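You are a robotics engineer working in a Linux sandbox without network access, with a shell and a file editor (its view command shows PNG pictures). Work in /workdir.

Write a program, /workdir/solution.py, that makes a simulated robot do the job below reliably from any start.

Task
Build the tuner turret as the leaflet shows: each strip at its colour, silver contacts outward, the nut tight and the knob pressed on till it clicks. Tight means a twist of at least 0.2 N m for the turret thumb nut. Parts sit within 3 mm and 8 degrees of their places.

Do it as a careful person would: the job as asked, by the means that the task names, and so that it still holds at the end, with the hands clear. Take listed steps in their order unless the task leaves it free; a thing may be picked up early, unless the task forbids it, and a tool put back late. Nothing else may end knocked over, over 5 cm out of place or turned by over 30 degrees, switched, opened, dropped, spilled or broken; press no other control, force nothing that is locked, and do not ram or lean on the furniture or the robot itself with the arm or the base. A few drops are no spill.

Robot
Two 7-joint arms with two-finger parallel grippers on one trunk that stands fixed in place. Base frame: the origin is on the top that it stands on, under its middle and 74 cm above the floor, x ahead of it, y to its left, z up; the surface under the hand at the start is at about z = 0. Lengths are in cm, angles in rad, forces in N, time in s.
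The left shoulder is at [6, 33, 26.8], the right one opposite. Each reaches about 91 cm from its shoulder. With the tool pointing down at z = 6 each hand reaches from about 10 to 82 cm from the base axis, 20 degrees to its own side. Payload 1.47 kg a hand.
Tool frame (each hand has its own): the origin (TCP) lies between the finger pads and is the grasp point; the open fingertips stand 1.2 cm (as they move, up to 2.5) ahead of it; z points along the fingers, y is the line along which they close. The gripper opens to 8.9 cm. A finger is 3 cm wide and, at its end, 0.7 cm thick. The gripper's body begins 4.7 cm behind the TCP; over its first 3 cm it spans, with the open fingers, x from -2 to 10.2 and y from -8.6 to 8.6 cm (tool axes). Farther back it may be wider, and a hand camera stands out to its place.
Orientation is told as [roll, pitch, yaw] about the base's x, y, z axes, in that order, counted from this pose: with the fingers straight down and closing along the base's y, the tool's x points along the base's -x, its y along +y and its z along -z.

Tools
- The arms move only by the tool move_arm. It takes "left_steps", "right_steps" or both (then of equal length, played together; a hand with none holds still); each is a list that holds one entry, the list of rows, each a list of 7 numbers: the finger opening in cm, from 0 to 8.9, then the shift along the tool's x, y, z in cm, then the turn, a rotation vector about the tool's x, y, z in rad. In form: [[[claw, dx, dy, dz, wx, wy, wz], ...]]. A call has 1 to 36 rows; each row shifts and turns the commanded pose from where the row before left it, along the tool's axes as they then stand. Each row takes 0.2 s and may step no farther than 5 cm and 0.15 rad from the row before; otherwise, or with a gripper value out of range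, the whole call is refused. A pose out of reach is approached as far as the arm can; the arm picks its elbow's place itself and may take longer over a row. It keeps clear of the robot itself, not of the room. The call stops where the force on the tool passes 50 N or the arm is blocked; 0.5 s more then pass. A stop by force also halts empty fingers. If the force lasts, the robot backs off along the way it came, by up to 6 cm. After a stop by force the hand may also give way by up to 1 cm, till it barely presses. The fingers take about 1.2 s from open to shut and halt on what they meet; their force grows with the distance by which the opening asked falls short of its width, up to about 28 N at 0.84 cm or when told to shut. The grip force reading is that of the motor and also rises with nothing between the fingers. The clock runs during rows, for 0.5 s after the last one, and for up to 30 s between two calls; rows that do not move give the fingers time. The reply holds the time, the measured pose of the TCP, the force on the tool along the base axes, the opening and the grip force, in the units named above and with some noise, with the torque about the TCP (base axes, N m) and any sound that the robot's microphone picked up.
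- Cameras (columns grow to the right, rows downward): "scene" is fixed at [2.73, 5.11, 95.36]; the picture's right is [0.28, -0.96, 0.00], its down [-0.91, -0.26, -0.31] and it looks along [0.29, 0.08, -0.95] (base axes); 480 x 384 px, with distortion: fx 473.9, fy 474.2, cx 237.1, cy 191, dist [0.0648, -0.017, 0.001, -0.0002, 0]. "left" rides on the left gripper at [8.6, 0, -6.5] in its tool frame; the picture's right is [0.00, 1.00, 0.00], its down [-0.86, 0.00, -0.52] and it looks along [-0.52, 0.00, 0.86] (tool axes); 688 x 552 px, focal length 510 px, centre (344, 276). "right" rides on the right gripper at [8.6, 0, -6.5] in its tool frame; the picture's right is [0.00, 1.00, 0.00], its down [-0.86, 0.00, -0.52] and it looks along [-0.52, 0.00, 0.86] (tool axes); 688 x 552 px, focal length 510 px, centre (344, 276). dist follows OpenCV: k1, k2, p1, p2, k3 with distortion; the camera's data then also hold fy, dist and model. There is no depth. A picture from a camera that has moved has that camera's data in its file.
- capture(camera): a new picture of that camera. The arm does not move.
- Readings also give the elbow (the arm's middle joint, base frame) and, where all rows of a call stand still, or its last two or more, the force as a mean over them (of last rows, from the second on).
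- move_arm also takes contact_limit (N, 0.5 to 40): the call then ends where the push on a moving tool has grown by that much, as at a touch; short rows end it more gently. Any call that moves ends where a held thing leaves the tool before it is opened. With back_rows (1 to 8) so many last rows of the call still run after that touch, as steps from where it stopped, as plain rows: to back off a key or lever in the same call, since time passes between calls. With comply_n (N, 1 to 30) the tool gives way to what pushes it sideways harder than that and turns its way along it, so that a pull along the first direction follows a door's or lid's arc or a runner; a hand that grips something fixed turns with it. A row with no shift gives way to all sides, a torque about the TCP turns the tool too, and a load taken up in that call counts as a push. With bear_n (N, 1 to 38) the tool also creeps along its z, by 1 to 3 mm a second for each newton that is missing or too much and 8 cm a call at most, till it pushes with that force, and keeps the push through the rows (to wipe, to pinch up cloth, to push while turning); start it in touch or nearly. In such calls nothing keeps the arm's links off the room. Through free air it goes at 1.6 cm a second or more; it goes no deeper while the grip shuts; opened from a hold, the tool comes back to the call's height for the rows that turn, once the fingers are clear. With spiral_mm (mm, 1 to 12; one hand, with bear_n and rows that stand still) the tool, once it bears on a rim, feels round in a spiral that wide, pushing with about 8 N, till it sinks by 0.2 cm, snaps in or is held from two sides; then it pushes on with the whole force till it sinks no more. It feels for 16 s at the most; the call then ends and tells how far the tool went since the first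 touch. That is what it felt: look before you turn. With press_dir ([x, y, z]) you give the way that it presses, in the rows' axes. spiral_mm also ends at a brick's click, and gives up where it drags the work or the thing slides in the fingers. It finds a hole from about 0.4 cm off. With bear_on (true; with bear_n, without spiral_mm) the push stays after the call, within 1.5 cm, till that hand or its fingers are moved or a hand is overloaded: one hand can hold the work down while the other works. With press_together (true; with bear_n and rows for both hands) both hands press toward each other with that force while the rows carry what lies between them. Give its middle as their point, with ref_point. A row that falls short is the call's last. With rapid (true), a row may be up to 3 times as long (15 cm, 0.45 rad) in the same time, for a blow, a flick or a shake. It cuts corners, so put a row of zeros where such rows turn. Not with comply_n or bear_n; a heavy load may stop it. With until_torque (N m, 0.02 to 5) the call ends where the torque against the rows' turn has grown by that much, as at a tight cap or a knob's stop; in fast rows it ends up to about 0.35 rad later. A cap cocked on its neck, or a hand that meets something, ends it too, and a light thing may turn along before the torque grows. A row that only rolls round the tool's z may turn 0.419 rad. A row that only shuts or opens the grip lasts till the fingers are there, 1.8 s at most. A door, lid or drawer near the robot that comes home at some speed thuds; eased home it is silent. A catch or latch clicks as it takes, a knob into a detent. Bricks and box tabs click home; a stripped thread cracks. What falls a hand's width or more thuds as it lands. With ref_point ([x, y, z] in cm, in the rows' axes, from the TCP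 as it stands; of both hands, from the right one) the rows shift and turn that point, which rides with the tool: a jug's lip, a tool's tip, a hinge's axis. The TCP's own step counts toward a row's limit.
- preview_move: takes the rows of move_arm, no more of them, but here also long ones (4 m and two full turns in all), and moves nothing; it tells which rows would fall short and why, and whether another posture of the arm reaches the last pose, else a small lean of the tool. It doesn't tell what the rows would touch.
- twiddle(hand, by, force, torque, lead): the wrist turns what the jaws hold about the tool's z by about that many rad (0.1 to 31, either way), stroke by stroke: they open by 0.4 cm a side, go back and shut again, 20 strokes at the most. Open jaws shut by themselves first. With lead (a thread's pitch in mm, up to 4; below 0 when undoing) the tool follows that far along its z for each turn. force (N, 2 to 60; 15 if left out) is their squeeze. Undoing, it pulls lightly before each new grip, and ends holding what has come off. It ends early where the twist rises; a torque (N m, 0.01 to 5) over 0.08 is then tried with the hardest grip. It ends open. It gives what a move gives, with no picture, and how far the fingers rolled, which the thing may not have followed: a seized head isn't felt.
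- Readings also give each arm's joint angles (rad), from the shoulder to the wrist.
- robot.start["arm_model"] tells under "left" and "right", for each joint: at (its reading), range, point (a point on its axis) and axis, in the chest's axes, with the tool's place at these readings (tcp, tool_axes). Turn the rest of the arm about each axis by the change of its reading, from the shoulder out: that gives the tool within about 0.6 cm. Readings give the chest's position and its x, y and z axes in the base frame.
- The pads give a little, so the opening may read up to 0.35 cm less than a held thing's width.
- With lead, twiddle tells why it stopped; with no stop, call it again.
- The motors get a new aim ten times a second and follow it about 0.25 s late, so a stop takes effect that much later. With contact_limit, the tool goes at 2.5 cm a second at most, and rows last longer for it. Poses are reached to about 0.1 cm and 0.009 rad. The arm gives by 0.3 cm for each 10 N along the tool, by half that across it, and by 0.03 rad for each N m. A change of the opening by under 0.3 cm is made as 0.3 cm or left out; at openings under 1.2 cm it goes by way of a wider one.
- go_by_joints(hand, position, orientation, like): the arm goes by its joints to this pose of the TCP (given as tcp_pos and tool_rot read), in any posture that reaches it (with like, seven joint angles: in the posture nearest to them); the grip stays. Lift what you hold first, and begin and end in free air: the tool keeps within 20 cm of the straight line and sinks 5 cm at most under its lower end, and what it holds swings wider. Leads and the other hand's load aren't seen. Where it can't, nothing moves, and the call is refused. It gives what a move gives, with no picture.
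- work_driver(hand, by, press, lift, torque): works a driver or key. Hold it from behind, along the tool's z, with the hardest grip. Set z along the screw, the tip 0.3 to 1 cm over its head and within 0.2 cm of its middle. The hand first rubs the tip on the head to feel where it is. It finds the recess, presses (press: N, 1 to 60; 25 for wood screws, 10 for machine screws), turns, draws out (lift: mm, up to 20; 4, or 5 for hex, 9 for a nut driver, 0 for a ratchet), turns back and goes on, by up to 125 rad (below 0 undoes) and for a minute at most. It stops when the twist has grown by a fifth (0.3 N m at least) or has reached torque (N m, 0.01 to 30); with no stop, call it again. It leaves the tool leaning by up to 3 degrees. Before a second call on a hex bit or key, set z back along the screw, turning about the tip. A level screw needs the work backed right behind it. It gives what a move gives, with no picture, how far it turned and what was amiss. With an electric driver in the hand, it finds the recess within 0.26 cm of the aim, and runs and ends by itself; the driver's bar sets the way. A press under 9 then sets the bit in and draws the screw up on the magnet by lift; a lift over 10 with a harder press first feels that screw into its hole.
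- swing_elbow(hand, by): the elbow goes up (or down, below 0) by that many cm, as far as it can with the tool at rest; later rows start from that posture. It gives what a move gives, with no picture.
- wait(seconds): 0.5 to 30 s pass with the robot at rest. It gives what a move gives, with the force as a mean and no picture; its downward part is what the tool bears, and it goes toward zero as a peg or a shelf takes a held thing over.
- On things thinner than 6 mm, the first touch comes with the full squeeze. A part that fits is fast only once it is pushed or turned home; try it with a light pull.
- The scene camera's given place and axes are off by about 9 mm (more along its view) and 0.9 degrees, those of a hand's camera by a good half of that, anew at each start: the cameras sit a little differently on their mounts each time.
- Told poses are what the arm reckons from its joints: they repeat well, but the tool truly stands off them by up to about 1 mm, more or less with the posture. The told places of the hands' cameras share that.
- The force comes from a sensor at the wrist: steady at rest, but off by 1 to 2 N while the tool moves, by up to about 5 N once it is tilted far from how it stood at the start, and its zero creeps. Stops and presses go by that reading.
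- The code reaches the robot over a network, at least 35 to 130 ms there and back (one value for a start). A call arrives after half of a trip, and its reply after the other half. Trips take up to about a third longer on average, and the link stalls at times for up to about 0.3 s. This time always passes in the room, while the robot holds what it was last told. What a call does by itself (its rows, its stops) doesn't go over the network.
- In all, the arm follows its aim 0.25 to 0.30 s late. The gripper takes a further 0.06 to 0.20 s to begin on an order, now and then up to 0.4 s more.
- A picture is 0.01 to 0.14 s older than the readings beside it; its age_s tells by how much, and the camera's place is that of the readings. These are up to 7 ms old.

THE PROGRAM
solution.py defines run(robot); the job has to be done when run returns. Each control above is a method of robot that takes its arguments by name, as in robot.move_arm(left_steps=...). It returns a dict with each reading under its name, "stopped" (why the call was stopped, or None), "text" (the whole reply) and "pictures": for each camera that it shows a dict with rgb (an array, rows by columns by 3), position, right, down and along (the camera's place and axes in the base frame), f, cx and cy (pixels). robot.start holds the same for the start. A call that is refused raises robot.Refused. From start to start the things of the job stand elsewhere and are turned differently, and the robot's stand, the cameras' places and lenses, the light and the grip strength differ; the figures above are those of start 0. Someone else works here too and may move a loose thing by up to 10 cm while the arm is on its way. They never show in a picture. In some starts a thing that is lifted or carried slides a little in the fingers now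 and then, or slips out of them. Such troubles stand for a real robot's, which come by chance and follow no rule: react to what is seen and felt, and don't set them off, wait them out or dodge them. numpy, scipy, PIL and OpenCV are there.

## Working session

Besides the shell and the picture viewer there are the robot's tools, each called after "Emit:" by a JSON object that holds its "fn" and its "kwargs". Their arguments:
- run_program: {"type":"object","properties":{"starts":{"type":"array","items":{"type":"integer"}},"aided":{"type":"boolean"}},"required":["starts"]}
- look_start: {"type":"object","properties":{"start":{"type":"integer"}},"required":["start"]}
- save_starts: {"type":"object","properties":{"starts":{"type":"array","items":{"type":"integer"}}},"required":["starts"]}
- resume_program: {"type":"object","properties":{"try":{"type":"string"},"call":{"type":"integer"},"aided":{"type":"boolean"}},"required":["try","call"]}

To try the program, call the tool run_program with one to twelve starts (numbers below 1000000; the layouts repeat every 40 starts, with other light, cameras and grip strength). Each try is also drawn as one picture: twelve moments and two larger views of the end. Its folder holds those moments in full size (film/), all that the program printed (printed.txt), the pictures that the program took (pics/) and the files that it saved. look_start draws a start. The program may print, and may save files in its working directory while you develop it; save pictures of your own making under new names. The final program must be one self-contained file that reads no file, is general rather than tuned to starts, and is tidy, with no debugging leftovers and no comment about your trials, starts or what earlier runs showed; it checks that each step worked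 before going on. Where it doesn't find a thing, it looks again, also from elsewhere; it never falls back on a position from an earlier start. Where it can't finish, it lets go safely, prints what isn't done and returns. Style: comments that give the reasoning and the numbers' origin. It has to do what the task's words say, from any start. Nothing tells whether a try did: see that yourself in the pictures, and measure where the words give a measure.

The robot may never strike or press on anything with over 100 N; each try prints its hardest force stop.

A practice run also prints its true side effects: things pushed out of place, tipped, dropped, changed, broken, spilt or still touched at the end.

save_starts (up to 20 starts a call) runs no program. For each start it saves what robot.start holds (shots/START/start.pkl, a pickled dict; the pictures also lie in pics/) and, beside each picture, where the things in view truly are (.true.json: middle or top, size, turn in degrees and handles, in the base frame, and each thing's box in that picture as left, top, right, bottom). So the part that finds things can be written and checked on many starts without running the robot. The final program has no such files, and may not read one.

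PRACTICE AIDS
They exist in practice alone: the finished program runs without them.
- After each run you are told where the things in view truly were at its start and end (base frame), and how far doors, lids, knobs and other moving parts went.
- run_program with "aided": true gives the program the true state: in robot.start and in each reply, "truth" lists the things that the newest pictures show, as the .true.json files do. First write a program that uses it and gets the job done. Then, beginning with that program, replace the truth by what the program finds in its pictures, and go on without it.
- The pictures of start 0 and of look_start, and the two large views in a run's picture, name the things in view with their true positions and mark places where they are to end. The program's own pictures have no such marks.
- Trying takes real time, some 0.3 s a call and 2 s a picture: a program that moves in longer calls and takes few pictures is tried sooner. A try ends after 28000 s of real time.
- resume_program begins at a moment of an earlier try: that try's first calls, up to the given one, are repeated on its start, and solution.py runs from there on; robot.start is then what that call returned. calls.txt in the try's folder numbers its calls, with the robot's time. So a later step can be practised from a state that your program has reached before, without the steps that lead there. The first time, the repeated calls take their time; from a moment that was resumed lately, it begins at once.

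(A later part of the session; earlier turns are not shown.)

```bash
cd /workdir && cat src/e_find.py
```

```text
# ---------------------------------------------------------------------------------------------
# The things of the job and how they are found. Sizes were measured in close pictures.
# ---------------------------------------------------------------------------------------------

# Channels 2 to 13, as they follow each other clockwise round the drum.
COLOURS = {"red": (190, 45, 45), "orange": (225, 120, 35), "yellow": (225, 195, 45), "green": (45, 140, 65),
           "blue": (40, 85, 190), "purple": (115, 55, 165), "grey": (135, 140, 145), "white": (230, 230, 225),
           "brown": (105, 65, 40), "black": (30, 30, 32), "pink": (230, 130, 175), "teal": (35, 160, 160)}
STRIPS = list(COLOURS)
SLOT_ANGLES = -np.arange(12) * PI / 6       # from the red slot, whose direction is the drum's yaw
DOTS, PATCHES = (2.2, 7.88), (5.6, 1.35)    # radius and height of the drum's two rings of colours
DRUM_TOP, SPINDLE_TOP = 7.85, 16.2
DRUM_BODY = [(4.55, 1.5, 7.6), (0.75, 7.9, 9.7), (0.48, 7.9, 16.3)]
_SECTOR = joined(circle(0.41, DOTS[1], 12, DOTS[0]), rectangle(PATCHES[0], 0, PATCHES[1], 0.805, 1.005, 3),
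                 rectangle(3.51, 0, DRUM_TOP, 0.44, 0.64, 2))
DRUM_EDGES = joined(*(placed(_SECTOR, 0, R) for R in turn(2, SLOT_ANGLES)))

# The part of the bench that the arms can work on, as a map with squares of MAP_STEP.
MAP_STEP = 0.2
MAP = grid(64, MAP_STEP)[90:485] + [30, 18, 0]


def hue(rgb):
    """Two numbers for a colour's hue and strength; glare, which adds white, hardly turns them."""
    rgb = np.asarray(rgb, np.float32)
    red, green, blue = rgb[..., 0], rgb[..., 1], rgb[..., 2]
    return np.stack([red - green, 0.58 * (red + green) - 1.15 * blue], -1) / (rgb.mean(-1, keepdims=True) + 40)


def ring_scores(view, area, ring, yaws):
    """How well a ring of the twelve colours fits at each yaw and each square of a map."""
    radius, z = ring
    pixels = view.pixels(area + z * UP)
    seen = cv2.blur(hue(view.sample(pixels)) * view.shows(pixels)[..., None], (3, 3))
    power = (seen ** 2).sum(-1)
    wanted = hue(list(COLOURS.values()))
    wanted = (wanted - wanted.mean(0)) / np.linalg.norm(wanted - wanted.mean(0))
    step, scores = area[1, 0, 0] - area[0, 0, 0], []
    for yaw in yaws:
        match, total = 0, 0.1
        for colour, angle in zip(wanted, yaw + SLOT_ANGLES):
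            shift = tuple(-np.round(radius * heading(angle)[:2] / step).astype(int))
            match, total = match + np.roll(seen @ colour, shift, (0, 1)), total + np.roll(power, shift, (0, 1))
        scores.append(np.maximum(match / np.sqrt(total), 0))
    return np.array(scores, np.float32)


def find_drum(views):
    """The drum's rough place and yaw, or None. Both rings have to agree: the leaflet shows one, too."""
    yaws, total = np.arange(36) * PI / 18, 0
    for view in views:
        dots, patches = (np.array([cv2.dilate(s, np.ones((7, 7))) for s in ring_scores(view, MAP, ring, yaws)])
                         for ring in (DOTS, PATCHES))
        total = total + (dots * patches) ** 2
    total = np.array([cv2.blur(s, (7, 7)) for s in total])
    k, i, j = np.unravel_index(total.argmax(), total.shape)
    log("drum score", total.max())
    return np.r_[MAP[i, j, :2], yaws[k]] if total.max() > 0.12 else None


def drum_model(drum, view, cover=()):
    centre = at_height(drum, 0)
    points, tangents = placed(DRUM_EDGES, centre, turn(2, drum[2]))
    return points, tangents, ~hidden(points, view.camera()[0], centre, DRUM_BODY + list(cover))


def calibrate(views, drum):
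    """Finds how a hand's camera sits, and the drum's exact pose, from views all round the drum."""
    lens, doubt = views[0].lens, np.array([2, 2, 0.2, 0.5, 0.5, 0.5, 0.01, 0.01, 0.01])
    area, sightings = grid(9, 0.1) + at_height(drum, 0), []
    for view in views:
        for ring in (DOTS, PATCHES):
            scores = cv2.GaussianBlur(ring_scores(view, area, ring, [drum[2]])[0], (0, 0), 2)[65:-65, 65:-65]
            if scores.max() > 0.55:
                peak = scores > scores.max() - 0.05
                sightings.append((view, ring[1], view.pixels(area[65:-65, 65:-65][peak].mean(0) + ring[1] * UP)))

    def centre_misses(numbers):
        lens.mount = numbers[3:]
        misses = [(view.pixels(at_height(numbers, z)) - pixel) / 2 for view, z, pixel in sightings]
        return np.concatenate(misses + [(numbers - np.r_[drum, np.zeros(6)]) / doubt])

    def model(numbers, view):
        lens.mount = numbers[3:]
        return drum_model(numbers, view)

    numbers = least_squares(centre_misses, np.r_[drum, np.zeros(6)], loss="soft_l1").x
    log("coarse calibration", len(sightings), numbers)
    # The centres say little of the yaw; the edges do, once it is within about two degrees.
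    numbers[2] = max(drum[2] + np.arange(-8, 9) * 0.02, key=lambda yaw: sum(
        sweep(view, *model(np.r_[numbers[:2], yaw, numbers[3:]], view)[:2], np.zeros((1, 3)))[0] for view in views))
    numbers, support = fit(views, model, numbers, (8, 6, 4, 2.5, 2), doubt)
    lens.mount = numbers[3:]
    log("calibration", numbers.round(3).tolist(), support)
    return numbers[:3], support


def sight_drum(view, drum):
    """The drum's x and y as this one view shows them; they differ from `drum` by the arm's own error."""
    points, tangents, free = drum_model(drum, view)
    shifts = grid(0.25, 0.05).reshape(-1, 3)
    guess = drum[:2] + shifts[sweep(view, points[free], tangents[free], shifts).argmax(), :2]
    place, support = fit([view], lambda xy, v: drum_model(np.r_[xy, drum[2]], v), guess, (2.5, 2))
    log("drum seen", (place - drum[:2]).round(3), round(support, 2))
    return place if support > 0.25 else drum[:2]


def bench_map(views):
    """Which squares of the map some view shows as bare bench, and which as paper."""
    bare = paper = False
    for view in views:
        pixels = view.pixels(MAP)
        shown, colour = view.shows(pixels), view.sample(pixels)
        bare = bare | (shown & (view.sample(pixels, view.bench) > 0.5))
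        paper = paper | (shown & (colour.min(-1) > 75) & (norm(hue(colour)) < 0.2))
    bare = cv2.medianBlur(bare.astype(np.uint8), 3) > 0
    return bare, paper & ~bare


def map_values(image, points):
    index = np.round((points[..., :2] - MAP[0, 0, :2]) / MAP_STEP).astype(int)
    return image[np.clip(index[..., 0], 0, image.shape[0] - 1), np.clip(index[..., 1], 0, image.shape[1] - 1)]


LEAFLET_TOP = 30.0          # they are 26.5 cm tall


def find_leaflets(bare, paper):
    """The leaflets that stand at the back of the bench, as solids, from their bottom edges."""
    paper, found = paper.copy(), []
    depth, along = np.arange(33, 62, 0.4), np.arange(-70, 70, 0.5)
    for _ in range(2):
        best = 0, None, None
        for yaw in np.arange(-0.6, 0.61, 0.02):
            R = turn(2, yaw)
            edge = np.stack(np.broadcast_arrays(depth[:, None], along[None], 0.0), -1) @ R.T + [0, 10, 0]
            hits = (map_values(bare, edge - 0.5 * R[:, 0]) & map_values(paper, edge + 0.5 * R[:, 0])
                    & ~map_values(bare, edge + 7 * R[:, 0]) & (edge[..., 0] > 32))
            k = hits.sum(1).argmax()
            if hits[k].sum() > best[0]:
                best = hits[k].sum(), yaw, edge[k], hits[k]
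        if best[0] < (24 if not found else 8):
            break
        _, yaw, edge, hits = best
        # It may go on wherever the bench behind that line wasn't seen to be bare.
        piece = np.cumsum(map_values(bare, edge + 1.5 * heading(yaw)))
        ends = edge[piece == np.bincount(piece[hits]).argmax()][[0, -1]]
        solid = Solid(ends.mean(0) + 15 * heading(yaw), LEAFLET_TOP, half=(15, norm(ends[1] - ends[0]) / 2 + 1), yaw=yaw,
                      lean=0.42, gap=1.0)
        if solid.half[1] >= 12:
            found.append(solid)
        paper &= solid.distance(MAP) > 2
    return found


# The strips stand in a block, 3 by 4. In their own frame x points to the contacts and z up.
BLOCK_TOP, BLOCK_HALF, HEAD_TOP = 3.0, (7.0, 7.8), 7.3
SOCKETS = np.array([(x, y, 0.0) for x in (-5, 0, 5) for y in (-6, -2, 2, 6)])


def find_block(views, wall, filled=slice(None), facing=None):
    """The block's place and yaw, or None: it is the one wooden thing on the bench. Its outline is the same
    either way round, so the yaw is the one nearest to `facing` if that is known."""
    best = None
    for view in views:
        pixels = view.pixels(MAP + BLOCK_TOP * UP)
        tint, light = view.sample(pixels, view.tint), view.sample(pixels)[..., 1]
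        wood = view.shows(pixels) & (tint[..., 0] < -0.14) & (tint[..., 1] > 0.12) & (light > 30) & (MAP[..., 1] < wall - 2)
        wood = cv2.morphologyEx(wood.astype(np.uint8), cv2.MORPH_OPEN, np.ones((3, 3)))
        wood = cv2.morphologyEx(wood, cv2.MORPH_CLOSE, np.ones((7, 7)))
        for contour in cv2.findContours(wood, cv2.RETR_EXTERNAL, cv2.CHAIN_APPROX_SIMPLE)[0]:
            (j, i), sides, angle = cv2.minAreaRect(contour)
            short, long = np.sort(sides) * MAP_STEP
            full = cv2.contourArea(contour) * MAP_STEP ** 2 / (short * long + 1e-6)
            misfit = abs(short - 2 * BLOCK_HALF[0]) + abs(long - 2 * BLOCK_HALF[1])
            if full > 0.8 and misfit < 4 and (best is None or misfit < best[0]):
                best = misfit, view, MAP[0, 0] + np.array([i, j, 0]) * MAP_STEP, -np.radians(angle)
    if best is None:
        return None
    _, view, centre, yaw = best
    if facing is None:
        return align_block(view, np.r_[centre[:2], yaw], (0, PI / 2))
    return align_block(view, np.r_[centre[:2], facing + wrap(yaw - facing, PI / 2)], filled=filled)


def block_edges(filled):
    heads = [rectangle(x, y, HEAD_TOP, 0.57, 0.57, 3) for x, y, _ in SOCKETS[filled]]
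    return joined(rectangle(0, 0, BLOCK_TOP, *BLOCK_HALF, 14), *heads)


def align_block(view, block, turns=(0,), filled=slice(None)):
    """The pose near `block` at which the block's rim and the strips' heads best meet the picture's edges."""
    edges, best = block_edges(filled), (0, block)
    for reach, step, yaws in ((1.5, 0.15, np.add.outer(turns, np.arange(-3, 4) * 0.02).ravel()),
                              (0.16, 0.04, np.arange(-3, 4) * 0.005)):
        start, shifts, best = best[1], grid(reach, step).reshape(-1, 3), (0, best[1])
        for yaw in yaws:
            scores = sweep(view, *placed(edges, at_height(start, 0), turn(2, start[2] + yaw)), shifts)
            if scores.max() > best[0]:
                best = scores.max(), start + shifts[scores.argmax()] + [0, 0, yaw]
    log("block score", best[0])
    return best[1]


def head_colours(view, block):
    """The colours of the twelve heads' tops, read round the printed numbers, in even light."""
    R, centre = turn(2, block[2]), at_height(block, 0)
    rim = (SOCKETS[:, None] + rectangle(0, 0, HEAD_TOP, 0.45, 0.45, 7)[0]) @ R.T + centre
    wood = (SOCKETS[:, None] + rectangle(0, 0, BLOCK_TOP, 1.6, 1.5, 7)[0]) @ R.T + centre
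    light = np.median(view.sample(view.pixels(wood))[..., 1], 1)
    return np.median(view.sample(view.pixels(rim)), 1) * 100 / np.sqrt(light * np.median(light))[:, None]


def copper(view, block):
    """How much redder than their heads the strips' shafts are on the side that this view shows."""
    R, centre = turn(2, block[2]), at_height(block, 0)
    side = np.sign((view.camera()[0] - centre) @ R[:, 0])
    shafts, heads = ((SOCKETS[:, None] + line((side * x, 0, low), (side * x, 0, high), 12)[0]) @ R.T + centre
                     for x, low, high in ((0.2, 3.2, 4.4), (0.6, 6.3, 7.1)))
    red = [hue(view.sample(view.pixels(points)).mean(1)).sum(-1) for points in (shafts, heads)]
    return side, np.maximum(red[0] - red[1], 0).mean()


def read_block(views, block):
    """From views of its front or back: the block's yaw toward the contacts, and the socket of each colour."""
    # The back of a strip shows its copper coil, with a redness of about 0.5; the front has about 0.1.
    if sum(side * (redness - 0.3) for side, redness in (copper(view, block) for view in views)) > 0:
        block = block + [0, 0, PI]
    wanted, costs = np.array(list(COLOURS.values()), float), 0
    for view in views:
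        seen = head_colours(view, block)
        lightness = np.log(wanted.mean(1) + 30)[:, None] - np.log(seen.mean(1) + 30)
        costs = costs + norm(hue(wanted)[:, None] - hue(seen)) ** 2 + 0.5 * (lightness - lightness.mean()) ** 2
    log("block", block, [np.round(copper(view, block), 2) for view in views], linear_sum_assignment(costs)[1])
    return block, linear_sum_assignment(costs)[1]


class Thing:
    """Something to be fitted. Its place is the middle of its underside."""

    def __init__(self, name, height, radius, width, tips, seat):
        self.name, self.height, self.radius = name, height, radius
        self.width = width      # across it where the fingers take it
        self.tips = tips        # height of the fingertips over its underside
        self.seat = seat        # height of its underside in the finished turret
        self.place, self.yaw = None, 0.0
        self.misses = []        # where it was looked for in vain


class Strip(Thing):
    def __init__(self, slot):
        super().__init__(STRIPS[slot] + " strip", 6.8, 0.6, 1.2, 5.75, 2.8)
        self.slot = slot


class Part(Thing):
    """A round part: upright cylinders (radius, low, high), and the circles (radius, z) seen from above."""

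    def __init__(self, name, body, bore, circles, width, tips, seat):
        super().__init__(name, body[-1][2], body[0][0], width, tips, seat)
        self.body, self.bore, self.circles = body, bore, circles
        self.view = None        # the picture in which it was found


PLATE = Part("retaining plate", [(3.0, 0, 0.2), (1.1, 0.2, 1.4)], 0.43, [(3.0, 0.2), (1.1, 1.4), (0.48, 1.4)], 2.15, 0.45, 9.7)
STAR = Part("detent star", [(2.0, 0, 0.25), (1.0, 0.25, 1.2)], 0.43, [(1.0, 1.2), (0.47, 1.2)], 1.85, 0.45, 11.0)
COLLAR = Part("nylon collar", [(0.8, 0, 1.0)], 0.43, [(0.8, 1.0), (0.44, 1.0)], 1.55, 0.25, 12.2)
NUT = Part("thumb nut", [(1.28, 0.3, 1.3)], 0.4, [(1.27, 1.3), (0.44, 1.3)], 2.6, 0.5, 13.2)
KNOB = Part("knob", [(1.9, 0, 0.2), (1.42, 0.2, 2.0)], 0.0, [(1.9, 0.1), (1.12, 2.0)], 2.9, 0.7, 14.8)
PARTS = [PLATE, STAR, COLLAR, NUT, KNOB]


def toothiness(view, place):
    """How strongly the outline round this place on the bench has the star's twelve teeth."""
    points = np.array([circle(radius, 0.15, 144)[0] for radius in (1.92, 2.0, 2.08)]) + place
    return abs(np.fft.rfft(view.sample(view.pixels(points), view.bench).mean(0))[12]) / 72


def match_part(view, part, place):
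    """Slides the part's outline over the bench near `place`: the best score (up to 1) and where."""
    step, centre = 0.07, at_height(place, 0)
    near, eye = grid(part.radius + 1.2, step) + centre, view.camera()[0]
    slack = 0.22 if part is STAR else 0.06 + norm(eye - centre) / view.focal / 2
    inner, outer, around = (hidden(near, eye, centre, [(r + more, low, high) for r, low, high in part.body])
                            for more in (-slack, slack, slack + 0.45))
    inner &= ~hidden(near, eye, centre, [(part.bore + 0.1, 0, part.height)]) if part.radius > 1 and part.bore else True
    rim = inner & ~hidden(near, eye, centre, [(r - slack - 0.3, low, high) for r, low, high in part.body])
    pixels = view.pixels(grid(part.radius + 1.9, step) + centre)
    bench = np.where(view.shows(pixels), view.sample(pixels, view.bench), 0.5).astype(np.float32)
    in_rim, in_core, beside = (cv2.matchTemplate(bench, np.float32(mask / max(mask.sum(), 1)), cv2.TM_CCORR)
                               for mask in (rim, inner, around & ~outer))
    scores = beside - in_rim - 2 * in_core * (part is not COLLAR)
    peak = np.argwhere(scores > scores.max() - 0.015).mean(0)
    place = centre[:2] + (peak - (np.array(scores.shape) - 1) / 2) * step
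    score, toothed = scores.max(), toothiness(view, at_height(place, 0))
    if part is STAR:
        score -= 2 * max(0, 0.3 - toothed)
    if part is KNOB:
        score -= 2 * max(0, toothed - 0.12)
    return score, place


def spot_part(view, part):
    """All that looks like this part in a view, as (score, place)."""
    pixels = view.pixels(MAP + 0.5 * UP)
    bench = np.where(view.shows(pixels), view.sample(pixels, view.bench), 0.5).astype(np.float32)
    radius = norm(grid(part.radius + 1.2, MAP_STEP))
    inside = (radius > part.bore) & (radius < part.radius)
    around = (radius > part.radius + 0.4) & (radius < part.radius + 1.2)
    scores = cv2.filter2D(bench, -1, around / around.sum() - inside / inside.sum())
    peaks = (scores > 0.42) & (scores == cv2.dilate(scores, np.ones((11, 11))))
    return [match_part(view, part, place) for place in MAP[peaks]]


def clutter(view, part, yaw):
    """The share of the ground under the fingers that isn't bare when they take a part at this yaw."""
    ground = grid(2.4, 0.3).reshape(-1, 3)
    ground = ground[np.abs(ground[:, 0]) < 1.9]
    ground[:, 1] += np.sign(ground[:, 1]) * part.width / 2
    ground = ground @ turn(2, yaw).T + part.place
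    pixels = view.pixels(ground)
    itself = hidden(ground, view.camera()[0], part.place, [(r + 0.5, low, high) for r, low, high in part.body])
    return np.mean(view.shows(pixels) & ~itself & (view.sample(pixels, view.bench) < 0.5))


def part_model(part, place, R, view):
    """The part's circles with its underside at `place` and its axes at R."""
    points, tangents = joined(*(circle(radius, z, 40) for radius, z in part.circles))
    free = ~hidden(points + 0.12 * UP, (view.camera()[0] - place) @ R, np.zeros(3), part.body)
    return (*placed((points, tangents), place, R), free)


def star_edges():
    out, along = circle(1.0, 0.0, 144)
    wave = np.arange(144)[:, None] * PI / 6
    radius, slope = 2.055 + 0.165 * np.cos(wave), -12 * 0.165 * np.sin(wave)
    return radius * out + 0.25 * UP, (radius * along + slope * out) / np.hypot(radius, slope)


def fit_star(view, near):
    """The star's x and y and the yaw of one tooth, and how well they are borne out. Only its edges
    count, for it shines brighter or darker than what is under it as the light falls."""
    edges, shifts, yaws = star_edges(), grid(0.2, 0.05).reshape(-1, 3), np.arange(20) * PI / 120
    scores = np.array([sweep(view, *placed(edges, near, turn(2, yaw)), shifts) for yaw in yaws])
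    k, j = np.unravel_index(scores.argmax(), scores.shape)
    return fit([view], lambda pose, _: (*placed(edges, at_height(pose, near[2]), turn(2, pose[2])), True),
               np.r_[(near + shifts[j])[:2], yaws[k]], (3, 2))


def fit_part(view, part, near):
    """Fits an upright part's edges at the height of `near`: its x and y, and how well they are borne out."""
    if part is STAR:
        pose, support = fit_star(view, near)
        return pose[:2], support
    return fit([view], lambda xy, v: part_model(part, at_height(xy, near[2]), np.eye(3), v), near[:2], (4, 2.5, 2))


def find_part(view, part, near):
    """A close look at a part on the bench: its place, or None if it isn't within 0.7 cm of `near`."""
    score, place = match_part(view, part, near)
    exact, support = fit_part(view, part, at_height(place, 0))
    log("part", part.name, exact, round(score, 2), round(support, 2))
    return at_height(exact if support > 0.3 else place, 0) if score > 0.55 else None


HEAD_EDGES = rectangle(0, 0, 6.65, 0.57, 0.57, 8)       # the top of a strip's head, where its chamfer ends


def find_head(view, near, yaw):
    """The place of an upright strip within 0.4 cm of `near`, or None."""
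    # The lower edge of the head's side is part of the outline, or else the top's edges may be taken to lie there.
    x = 0.6 * np.sign((view.camera()[0] - near) @ heading(yaw))
    edges, shifts = joined(HEAD_EDGES, line((x, -0.6, 5.35), (x, 0.6, 5.35), 8)), grid(0.4, 0.05).reshape(-1, 3)
    scores = sweep(view, *placed(edges, near, turn(2, yaw)), shifts) - norm(shifts) ** 2
    pose, support = fit([view], lambda p, _: (*placed(edges, at_height(p, near[2]), turn(2, p[2])), True),
                        np.r_[(near + shifts[scores.argmax()])[:2], yaw], (2.5, 2), np.array([1, 1, 0.02]))
    log("head", pose - np.r_[near[:2], yaw], round(scores.max(), 2), round(support, 2))
    return pose[:2] if scores.max() > 0.35 else None


def head_lift(view, seat, yaw):
    """How far above its seat a strip stands in its slot."""
    shifts = (np.arange(-0.3, 2.5, 0.05)[:, None, None, None] * UP + grid(0.05, 0.05)).reshape(-1, 3)
    return shifts[sweep(view, *placed(HEAD_EDGES, seat, turn(2, yaw)), shifts).argmax(), 2]
```

```bash
cd /workdir && cat dev/hooks.py dev/x_drop.py dev/S.py dev/build.py dev/rep.sh dev/sub.py; cat /tmp/a.py /tmp/drops.py
```

```text
import pickle
np.set_printoptions(precision=2,suppress=True,linewidth=220)
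_N=[0]; _LOG=open('log.txt','w'); TAG=['']; TRUTH={}
def log(*a): print(*a,file=_LOG,flush=True)
def keep(rig,hand,reply):
    _N[0]+=1; pic=dict(reply['pictures'][hand]); name=f'v{_N[0]:03d}_{hand}_{TAG[0]}'
    for t in reply.get('truth') or []: TRUTH[t['name']]=t
    cv2.imwrite(name+'.png',pic.pop('rgb')[:,:,::-1])
    pickle.dump(dict(pic=pic,tcp=rig.pose(hand)[0],hand=hand,opening=rig.opening(hand),truth=reply.get('truth'),mount=rig.lens[hand].mount.copy(),gain=rig.lens[hand].gain.copy(),q=rig.joints(hand),hold=(rig.holds[hand].offset,rig.holds[hand].axes) if hand in rig.holds else None),open(name+'.pkl','wb'))
    log('picture',name)
_call=Rig.call
def _logged(self,control,**k):
    try: o=_call(self,control,**k)
    except Setback:
        log('LOST in',control,self.now['time_s'],self.now['stopped'],[l[:160] for l in self.now['text'].split('\n') if 'heard' in l]); raise
    extra=[l[:160] for l in o['text'].split('\n') if not any(l.startswith(x) for x in('time_s','left_','right_','chest','left joints','right joints','head','stops so'))]
    h=k.get('hand') or ('left' if 'left_steps' in k else 'right')
    if control!='wait' and (control!='go_by_joints' or extra):
        log(f"  {control} {h} t={o['time_s']} p={o[h+'_tcp_pos']} F={o[h+'_ft_force']} o={o[h+'_opening']}",{a:b for a,b in k.items() if 'steps' not in a and a not in('press_dir','like','orientation','hand')} or '',extra or '')
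    for hand,hold in self.holds.items():
        t=truth_of(hold.thing,{t['name']:t for t in o.get('truth') or []})
        if t:
            tool=self.pose(hand); A=tool[1]@hold.axes; e=(np.array(t['centre'])-hold.underside(tool)-A[:,2]*t['size'][2]/2)@tool[1]
            dt=t['tilt']-np.degrees(np.arccos(np.clip(A[2,2],-1,1)))
            if norm(e-getattr(hold,'_e',0))>0.25 or abs(dt-getattr(hold,'_t',0))>3:
                log('SLID',hold.thing.name,o['time_s'],control,e,'dtilt',round(dt),t['centre'],'open',o[hand+'_opening']); hold._e=e; hold._t=dt
    if any('leant' in l for l in extra): print('LEANT',o['time_s'],extra)
    return o
Rig.call=_logged
def tag(name): TAG[0]=name.replace(' strip','').split()[-1]; log('=====',name)
def compare(thing,hold=None,tool=None):
    key=thing.name.replace(' strip',' channel')
    for n,t in TRUTH.items():
        if n.startswith(key) or (key.split()[-1] in n and 'channel' not in key):
            if hold is None: mid=thing.place+UP*t['size'][2]/2; yaw=thing.yaw
            else: A=tool[1]@hold.axes; mid=hold.underside(tool)+A[:,2]*t['size'][2]/2; yaw=np.arctan2(A[1,0],A[0,0])
            e=np.array(t['centre'])-mid
            log('TRUTH',n,'held' if hold else 'lying','err',e if hold is None else e@tool[1],'tilt',t.get('tilt'),'dyaw',round(np.degrees(wrap(np.radians(t['yaw']-90)-yaw,PI/6)),1))

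def truth_of(thing,T):
    key=thing.name.replace(' strip',' channel')
    for n,t in T.items():
        if n.startswith(key) or (key.split()[-1] in n and 'channel' not in key): return t
def run(robot):
    job=Job(robot); rig=job.rig; job.prepare()
    rng=np.random.default_rng(int(abs(sum(robot.start['right_tcp_pos']))*100+job.block[0]*1000)); odd=rng.integers(2)
    rise=rig.rise
    for strip in job.strips:
        tag(strip.name)
        try:
            if strip.slot%2==odd: job.fit(strip); continue
            h=rng.choice([rng.uniform(3,17),17.6],p=[0.65,0.35])
            def part_rise(hand):
                rig.glide(hand,rig.aim[hand][0]+2*UP,step=1.0); rig.glide(hand,rig.aim[hand][0]+(h-2)*UP)
            rig.rise=part_rise
            try: hold=job.fetch(strip)
            finally: rig.rise=rise
            hand=hold.hand; share=0
            if h>17.5:
                share=rng.uniform(0.1,1.0)
                go=rig.go
                def part_go(hand,goal,pose):
                    way=rig.space(hand).route(rig.joints(hand),goal)
                    if way is None: return False
                    q=way[0]+(way[1]-way[0])*share
                    return go(hand,q,tool_pose(hand,q))
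                rig.go=part_go
                try: job.carry(hold,*job.seats(strip))
                finally: rig.go=go
            spot=hold.underside(rig.pose(hand)); del rig.holds[hand]
            rig.rows(hand,[[2.2,*(rng.normal(size=2)*0.1),0,*(rng.normal(size=3)*0.01)]]); rig.rise(hand)
            tag('drop'+STRIPS[strip.slot]); y0=rng.integers(4)
            for k in range(3):
                job.look_at(at_height(spot,2),32,YAWS[(y0+4*k+np.arange(3))%12],0.4)
            t=truth_of(strip,TRUTH); log('DROP',strip.name,'h',round(h,1),round(share,2),spot,t['centre'],t['yaw'],t['tilt'],t.get('foot_top_z'),'block',job.block,'drum',job.drum)
        except Trouble as e:
            log('TROUBLE',e)
            for hold in list(rig.holds.values()): del rig.holds[hold.hand]
            rig.grip(rig.busy,3.0); rig.rise(rig.busy)
    pickle.dump(dict(block=job.block,sockets=job.sockets,drum=job.drum,wall=rig.wall),open('job.pkl','wb'))
import glob as _g, pickle, sys
for _f in sorted(_g.glob('/workdir/src/*.py')): exec(compile(open(_f).read(),_f,'exec'))
np.set_printoptions(precision=2,suppress=True,linewidth=200)
def log(*a): pass
def start(s): return pickle.load(open(f'/workdir/shots/{s}/start.pkl','rb'))
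def keep(*a): pass
def load(f,lens=None,own=True):
    f=sorted(_g.glob(f))[0]; d=pickle.load(open(f[:-4]+'.pkl','rb')); d['pic']['rgb']=cv2.imread(f[:-4]+'.png')[:,:,::-1]
    if lens is None:
        lens=Camera(); lens.gain=d['gain']
        if own: lens.mount=d['mount']
    v=View(d['pic'],d['tcp'],lens,d['opening']); v.truth={t['name']:t for t in d['truth'] or []}; v.hand=d['hand']; v.file=f; v.q=d['q']; v.hold=d.get('hold'); return v
def show(v,gam=0.8): return np.ascontiguousarray((255*np.clip(v.image[:,:,::-1]/230,0,1)**gam).astype(np.uint8))
def sheet(ims,cols,name='/workdir/viz/t.png',sc=1):
    ims=[cv2.resize(i,None,fx=sc,fy=sc,interpolation=cv2.INTER_AREA if sc<1 else cv2.INTER_CUBIC) for i in ims]
    H=max(i.shape[0] for i in ims); W=max(i.shape[1] for i in ims)
    ims=[cv2.copyMakeBorder(i,0,H-i.shape[0],0,W-i.shape[1],0) for i in ims]
    while len(ims)%cols: ims.append(ims[0]*0)
    cv2.imwrite(name,np.vstack([np.hstack(ims[i:i+cols]) for i in range(0,len(ims),cols)]))
def old(f,lens):
    f=sorted(_g.glob(f))[0]; d=pickle.load(open(f,'rb')); v=View(d,d['tcp'],lens,d['open']); v.file=f; return v
def overlay(v,X,free=None,box=None,sc=3,gam=0.7,col=(0,255,0)):
    px=v.pixels(X); ok=v.shows(px)&(True if free is None else free); px=px[ok]
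    if box is None:
        c=(px.min(0)+px.max(0))/2; h=(px.max(0)-px.min(0)).max()/2+12; box=(c[0],c[1],h)
    if sc>20: sc=sc/(2*box[2])
    n=int(round(2*box[2]*sc)); M=np.array([[sc,0,n/2-sc*box[0]],[0,sc,n/2-sc*box[1]]])
    im=cv2.warpAffine(show(v,gam),M,(n,n),flags=cv2.INTER_CUBIC)
    for p in px@M[:,:2].T+M[:,2]: cv2.circle(im,tuple(np.round(p*8).astype(int)),8,col,-1,cv2.LINE_AA,3)
    return im
def layout(s):
    L=pickle.load(open('/workdir/dev/layouts.pkl','rb'))[s%40]
    L['drum']=np.array([22. if L['drum'][0]<24.5 else 27.,round((L['wall']-48.7)/5)*5+3,PI]); return L
class Fake:
    class Refused(Exception): pass
    def __init__(s,k): s.start=start(k)
def tag(*a): pass
def compare(*a): pass
GRID={c:(x,y) for x,row in zip((-5,0,5),(('purple','pink','green','brown'),('black','yellow','white','red'),('orange','grey','teal','blue'))) for y,c in zip((-6,-2,2,6),row)}
def offline(s):
    L=layout(s); job=Job(Fake(s%40)); rig=job.rig; rig.wall=L['wall']; job.drum=L['drum']; T=L['T']
    rig.solids=dict(n=Solid(job.drum[:2]+[40,-100],LEAFLET_TOP,half=(46,50)),spindle=Solid(job.drum,SPINDLE_TOP,radius=0.3,gap=0.0),drum=Solid(job.drum,9.7,radius=4.5))
    rig.claw={'left':3,'right':3}
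    for hand in HANDS:
        st=rig.stops([hand],{k:[(at_height(job.drum,21.5)+2*heading(yaw),tool_axes(yaw))] for k,yaw in enumerate(YAWS)},6.0)
        if len({s.choice for s in st if s.cost<AWKWARD})>=4: job.drums[hand]=job.drum
    t=T['yellow channel strip']; yaw=np.radians(t['yaw']-90); c=np.array(t['centre'])-turn(2,yaw)@[*GRID['yellow'],3.4]; job.block=np.r_[c[:2],yaw]
    rig.solids['block']=Solid(c,HEAD_TOP,half=BLOCK_HALF,yaw=yaw)
    for th in job.strips:
        th.place=c+turn(2,yaw)@[*GRID[STRIPS[th.slot]],0]; th.yaw=yaw
        t=T.get(STRIPS[th.slot]+' channel strip'); assert t is None or norm(th.place[:2]-t['centre'][:2])<0.4,(th.name,th.place,t)
    for th in PARTS:
        t=[t for n,t in T.items() if th.name.split()[-1] in n]; th.place=at_height(t[0]['centre'],0) if t else None
    return job
"""python dev/build.py [extra.py ...]: joins src/*.py (and the extras) into solution.py"""
import glob,sys
parts=[open(f).read().strip('\n') for f in sorted(glob.glob('/workdir/src/*.py'))+sys.argv[1:]]
open('/workdir/solution.py','w').write('\n\n\n'.join(parts)+'\n')
#!/bin/bash
# short report of runs
for d in "$@"; do echo "## $d $(cat $d/printed.txt | cut -c1-300 | tail -4)"; 
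grep -h "SETBACK\|SLID\|LOST\|^refused\|no route\|stopped.*blocked\|^search\|^leg.*off \(0\.[3-9]\|[1-9]\)\|^lift \(0\.[3-9]\|[1-9]\)" $d/log.txt | grep -v "^search.*\(1\.0\|0\.[89]\)[0-9]*), arr" | cut -c1-200 | head -${N:-14}
echo "spirals $(grep -c spiral_mm $d/log.txt) legs $(grep -c '^leg' $d/log.txt) twiddles $(grep -c twiddle $d/log.txt) firm $(grep until_torque $d/log.txt | grep -c stopped)/$(grep -c until_torque $d/log.txt) snap $(grep -c snap $d/log.txt) thud $(grep -c thud $d/log.txt)"; done
def sub(p,*pairs):
    p='/workdir/'+p; s=open(p).read()
    for a,b in pairs:
        assert s.count(a)==1,(p,s.count(a),a); s=s.replace(a,b)
    open(p,'w').write(s)
def cut(p,a,b,new):
    p='/workdir/'+p; s=open(p).read(); i=s.index(a); j=s.index(b,i) if b else len(s)
    open(p,'w').write(s[:i]+new+s[j:])
exec(open('/tmp/drops.py').read())
import time
ims=[]; LAST=[]
def log(*a): LAST[:]=a
SIDE=dict(zip("74yellow 74blue 74brown 75yellow 75blue 75brown 75pink 76orange 76green 76purple 76white 76black 77red 77blue 77grey 77brown 77pink 79red 79yellow 79blue 79grey 79brown 79pink 80blue 80grey 80brown 81green 81white 81teal 82orange 82white 82black".split(),"f f 0 2 2 0 2 0 0 0 f f 0 2 f f 0 2 0 2 f f f 0 f 2 2 0 f 2 2 0".split()))
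def solids_of(job,slot):
    b,d=job['block'],job['drum']
    return [Solid(b,BLOCK_TOP,half=BLOCK_HALF,yaw=b[2]),Solid(d,DRUM_TOP,radius=4.4),Solid(d,1.35,half=(6.8,6.8),yaw=d[2]),Solid(SHOULDER['left'],20,radius=5.2),Solid(SHOULDER['left'],1.2,radius=7),Solid((0,0),20,radius=5)]+[Solid(at_height(b,0)+turn(2,b[2])@SOCKETS[k],HEAD_TOP,half=(0.6,0.6),yaw=b[2]) for k in job['sockets'][slot+1:]]
def holes_of(job,slot):
    b,d=job['block'],job['drum']; H=[]
    for k in job['sockets'][:slot+1]:
        for yaw in (b[2],b[2]+PI): H.append(Hole(at_height(b,0.5)+turn(2,b[2])@(SOCKETS[k]+[SHAFT,0,0])-SHAFT*heading(yaw),yaw,3.0,int(k)))
    for k in range(slot,12):
        a=d[2]+SLOT_ANGLES[k]; H.append(Hole(at_height(d,2.8)+3.3*heading(a),a,DRUM_TOP,None))
    return H
for d,c,fs,job in drops():
    if sys.argv[1:] and c not in sys.argv[1:]: continue
    vs=[load(f) for f in fs]
    t=[v.truth.get(c+' channel strip') for v in vs]; t=[x for x in t if x][-1]
    l=[l for l in open(d+'/log.txt') if l.startswith('DROP '+c)][0]; near=np.array(re.findall(r'\[(.*?)\]',l)[0].split(),float)
    t0=time.time(); k=STRIPS.index(c); s=find_strip(vs,Strip(k),at_height(near,2),18,solids_of(job,k),holes_of(job,k))
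    p=s.pose; other=[x[0] for x in LAST[1] if x[1]!=s.side or abs(wrap(x[2][3]-p[3]))>0.5 or norm(x[2][:3]-p[:3])>0.6]
    print(d[-2:],c,f"score {s.score:.2f} next {other[0] if other else 0:.2f} side {s.side}/{SIDE.get(d[-2:]+c)} hole {s.hole and (s.hole.socket,round(float(s.hole.yaw-job['block'][2]),1))} err",p[:3]-t['centre'],f"tilt {np.degrees(p[4]):.0f}/{t['tilt']} z {t['centre'][2]} {time.time()-t0:.1f}s",flush=True)
exec(open('/workdir/dev/S.py').read())
import re
def drops():
    out=[]
    for d in sorted(_g.glob('/workdir/runs/030*')):
        job=pickle.load(open(d+'/job.pkl','rb'))
        for l in open(d+'/log.txt'):
            if l.startswith('DROP'):
                c=l.split()[1]; fs=sorted(_g.glob(f'{d}/v*_drop{c}.png'))
                out.append((d,c,fs,job))
    return out
```

```bash
cd /workdir && grep -h "^DROP" runs/030*/log.txt | sed 's/block.*//' | awk '{print $2,$5,$(NF-5),$(NF-4),$(NF-3),$(NF-2),$(NF-1),$NF}' | column -c 200; grep -l "LOST" runs/*/log.txt | wc -l; grep -h "SETBACK.*slipped" runs/*/log.txt | cut -c1-60; ls runs | sed 's/_.*//' | sort | uniq -c | tail -14 | column -c 160
```

```text
10
SETBACK the retaining plate slipped out of the fingers
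SETBACK the retaining plate slipped out of the fingers [37.4
SETBACK the retaining plate slipped out of the fingers [28.1
SETBACK the detent star slipped out of the fingers [36.61 -5
SETBACK the detent star slipped out of the fingers [20.1   6
SETBACK the brown strip slipped out of the fingers [34.97 12
SETBACK the orange strip slipped out of the fingers [29.88 3
SETBACK the knob slipped out of the fingers [32.05 12.78 18.
SETBACK the detent star slipped out of the fingers [40.28 -1
SETBACK the purple strip slipped out of the fingers [30.47 2bash: column: command not found
bash: column: command not found
```

```bash
cd /workdir && grep -h "^DROP" runs/030*/log.txt | sed 's/block.*//; s/^DROP //; s/ strip h.*\] \[/ [/' | paste - - ; ls runs | wc -l; ls runs | tail -14 | tr '\n' ' '
```

```text
red [29.4, 23.9, 3.9] -94.0 0 [0.5, 7.3] 	yellow [19.9, 44.3, 0.6] -169.0 90 [0.0, 1.2] 
blue [25.2, 19.4, 0.6] -130.0 90 [0.0, 1.2] 	grey [24.9, 32.3, 3.9] -94.0 0 [0.5, 7.3] 
brown [33.7, 19.6, 0.6] -96.0 90 [0.0, 1.2] 	pink [34.9, 31.6, 3.9] -94.0 0 [0.5, 7.3] 
red [23.5, 32.2, 4.8] -119.0 0 [1.4, 8.2] 	yellow [19.5, 48.3, 3.4] 169.0 86 [2.6, 4.3] 
blue [15.4, 42.5, 3.4] -92.0 85 [2.5, 4.3] 	grey [12.5, 50.6, 3.9] -88.0 0 [0.5, 7.3] 
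brown [25.9, 44.9, 0.6] -169.0 90 [0.0, 1.2] 	pink [33.2, 36.3, 0.4] -134.0 86 [-0.4, 1.3] 
orange [24.8, 39.8, 0.6] -139.0 90 [0.0, 1.2] 	green [25.4, 28.6, 3.6] -116.0 90 [3.0, 4.2] 
purple [22.5, 17.7, 0.6] -42.0 90 [0.0, 1.2] 	white [35.7, 7.3, 0.6] 53.0 90 [0.0, 1.2] 
black [24.3, 33.9, 3.6] 15.0 90 [3.0, 4.2] 	teal [20.9, 27.4, 3.9] -97.0 0 [0.5, 7.3] 
red [14.3, 40.0, 0.6] 137.0 90 [0.0, 1.2] 	yellow [15.0, 53.1, 3.9] -83.0 0 [0.5, 7.3] 
blue [4.5, 42.2, 0.4] -56.0 86 [-0.4, 1.3] 	grey [5.7, 55.5, 0.6] 122.0 90 [0.0, 1.2] 
brown [15.9, 47.9, 3.6] -18.0 90 [3.0, 4.2] 	pink [33.4, 44.3, 0.6] -74.0 90 [0.0, 1.2] 
red [22.7, 15.2, 1.5] -122.0 70 [-0.4, 3.4] 	yellow [21.4, 29.6, 3.6] -154.0 90 [3.0, 4.2] 
blue [18.3, 15.9, 1.0] -96.0 75 [-0.5, 2.4] 	grey [28.0, 25.8, 3.6] -124.0 90 [3.0, 4.2] 
brown [30.8, 16.8, 0.6] 166.0 90 [0.0, 1.2] 	pink [24.6, 39.2, 0.6] 60.0 90 [0.0, 1.2] 
red [23.4, 24.4, 3.9] -115.0 0 [0.5, 7.3] 	yellow [26.9, 31.6, 3.9] -115.0 2 [0.5, 7.3] 
blue [21.2, 29.1, 3.6] 141.0 90 [3.0, 4.2] 	grey [15.6, 36.4, 0.6] 88.0 90 [0.0, 1.2] 
brown [29.4, 21.6, 5.3] -115.0 35 [2.2, 8.4] 	pink [29.9, 13.1, 4.8] -27.0 0 [1.4, 8.2] 
orange [21.4, 29.2, 3.9] -72.0 0 [0.5, 7.3] 	green [30.5, 23.2, 3.4] 175.0 86 [2.6, 4.3] 
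purple [30.9, 32.3, 3.9] -73.0 0 [0.5, 7.3] 	white [22.9, 23.5, 3.6] -120.0 90 [3.0, 4.2] 
black [26.1, 30.7, 3.9] -70.0 0 [0.5, 7.3] 	teal [25.9, 12.9, 2.0] -71.0 63 [-0.1, 4.2] 
orange [25.3, 47.7, 5.9] -94.0 31 [2.7, 9.1] 	green [31.4, 42.9, 3.9] -94.0 0 [0.5, 7.3] 
purple [32.1, 51.0, 3.9] -94.0 0 [0.5, 7.3] 	white [22.5, 40.7, 3.4] 151.0 86 [2.6, 4.3] 
black [32.3, 34.1, 2.0] -27.0 90 [1.4, 2.6] 	teal [21.4, 43.7, 3.9] -94.0 0 [0.5, 7.3] 
91
030_start81 030_start82 031_start48 031_start50 031_start54 031_start57 031_start83 031_start84 031_start85 031_start86 031_start87 031_start88 031_start89 031_start90 
```

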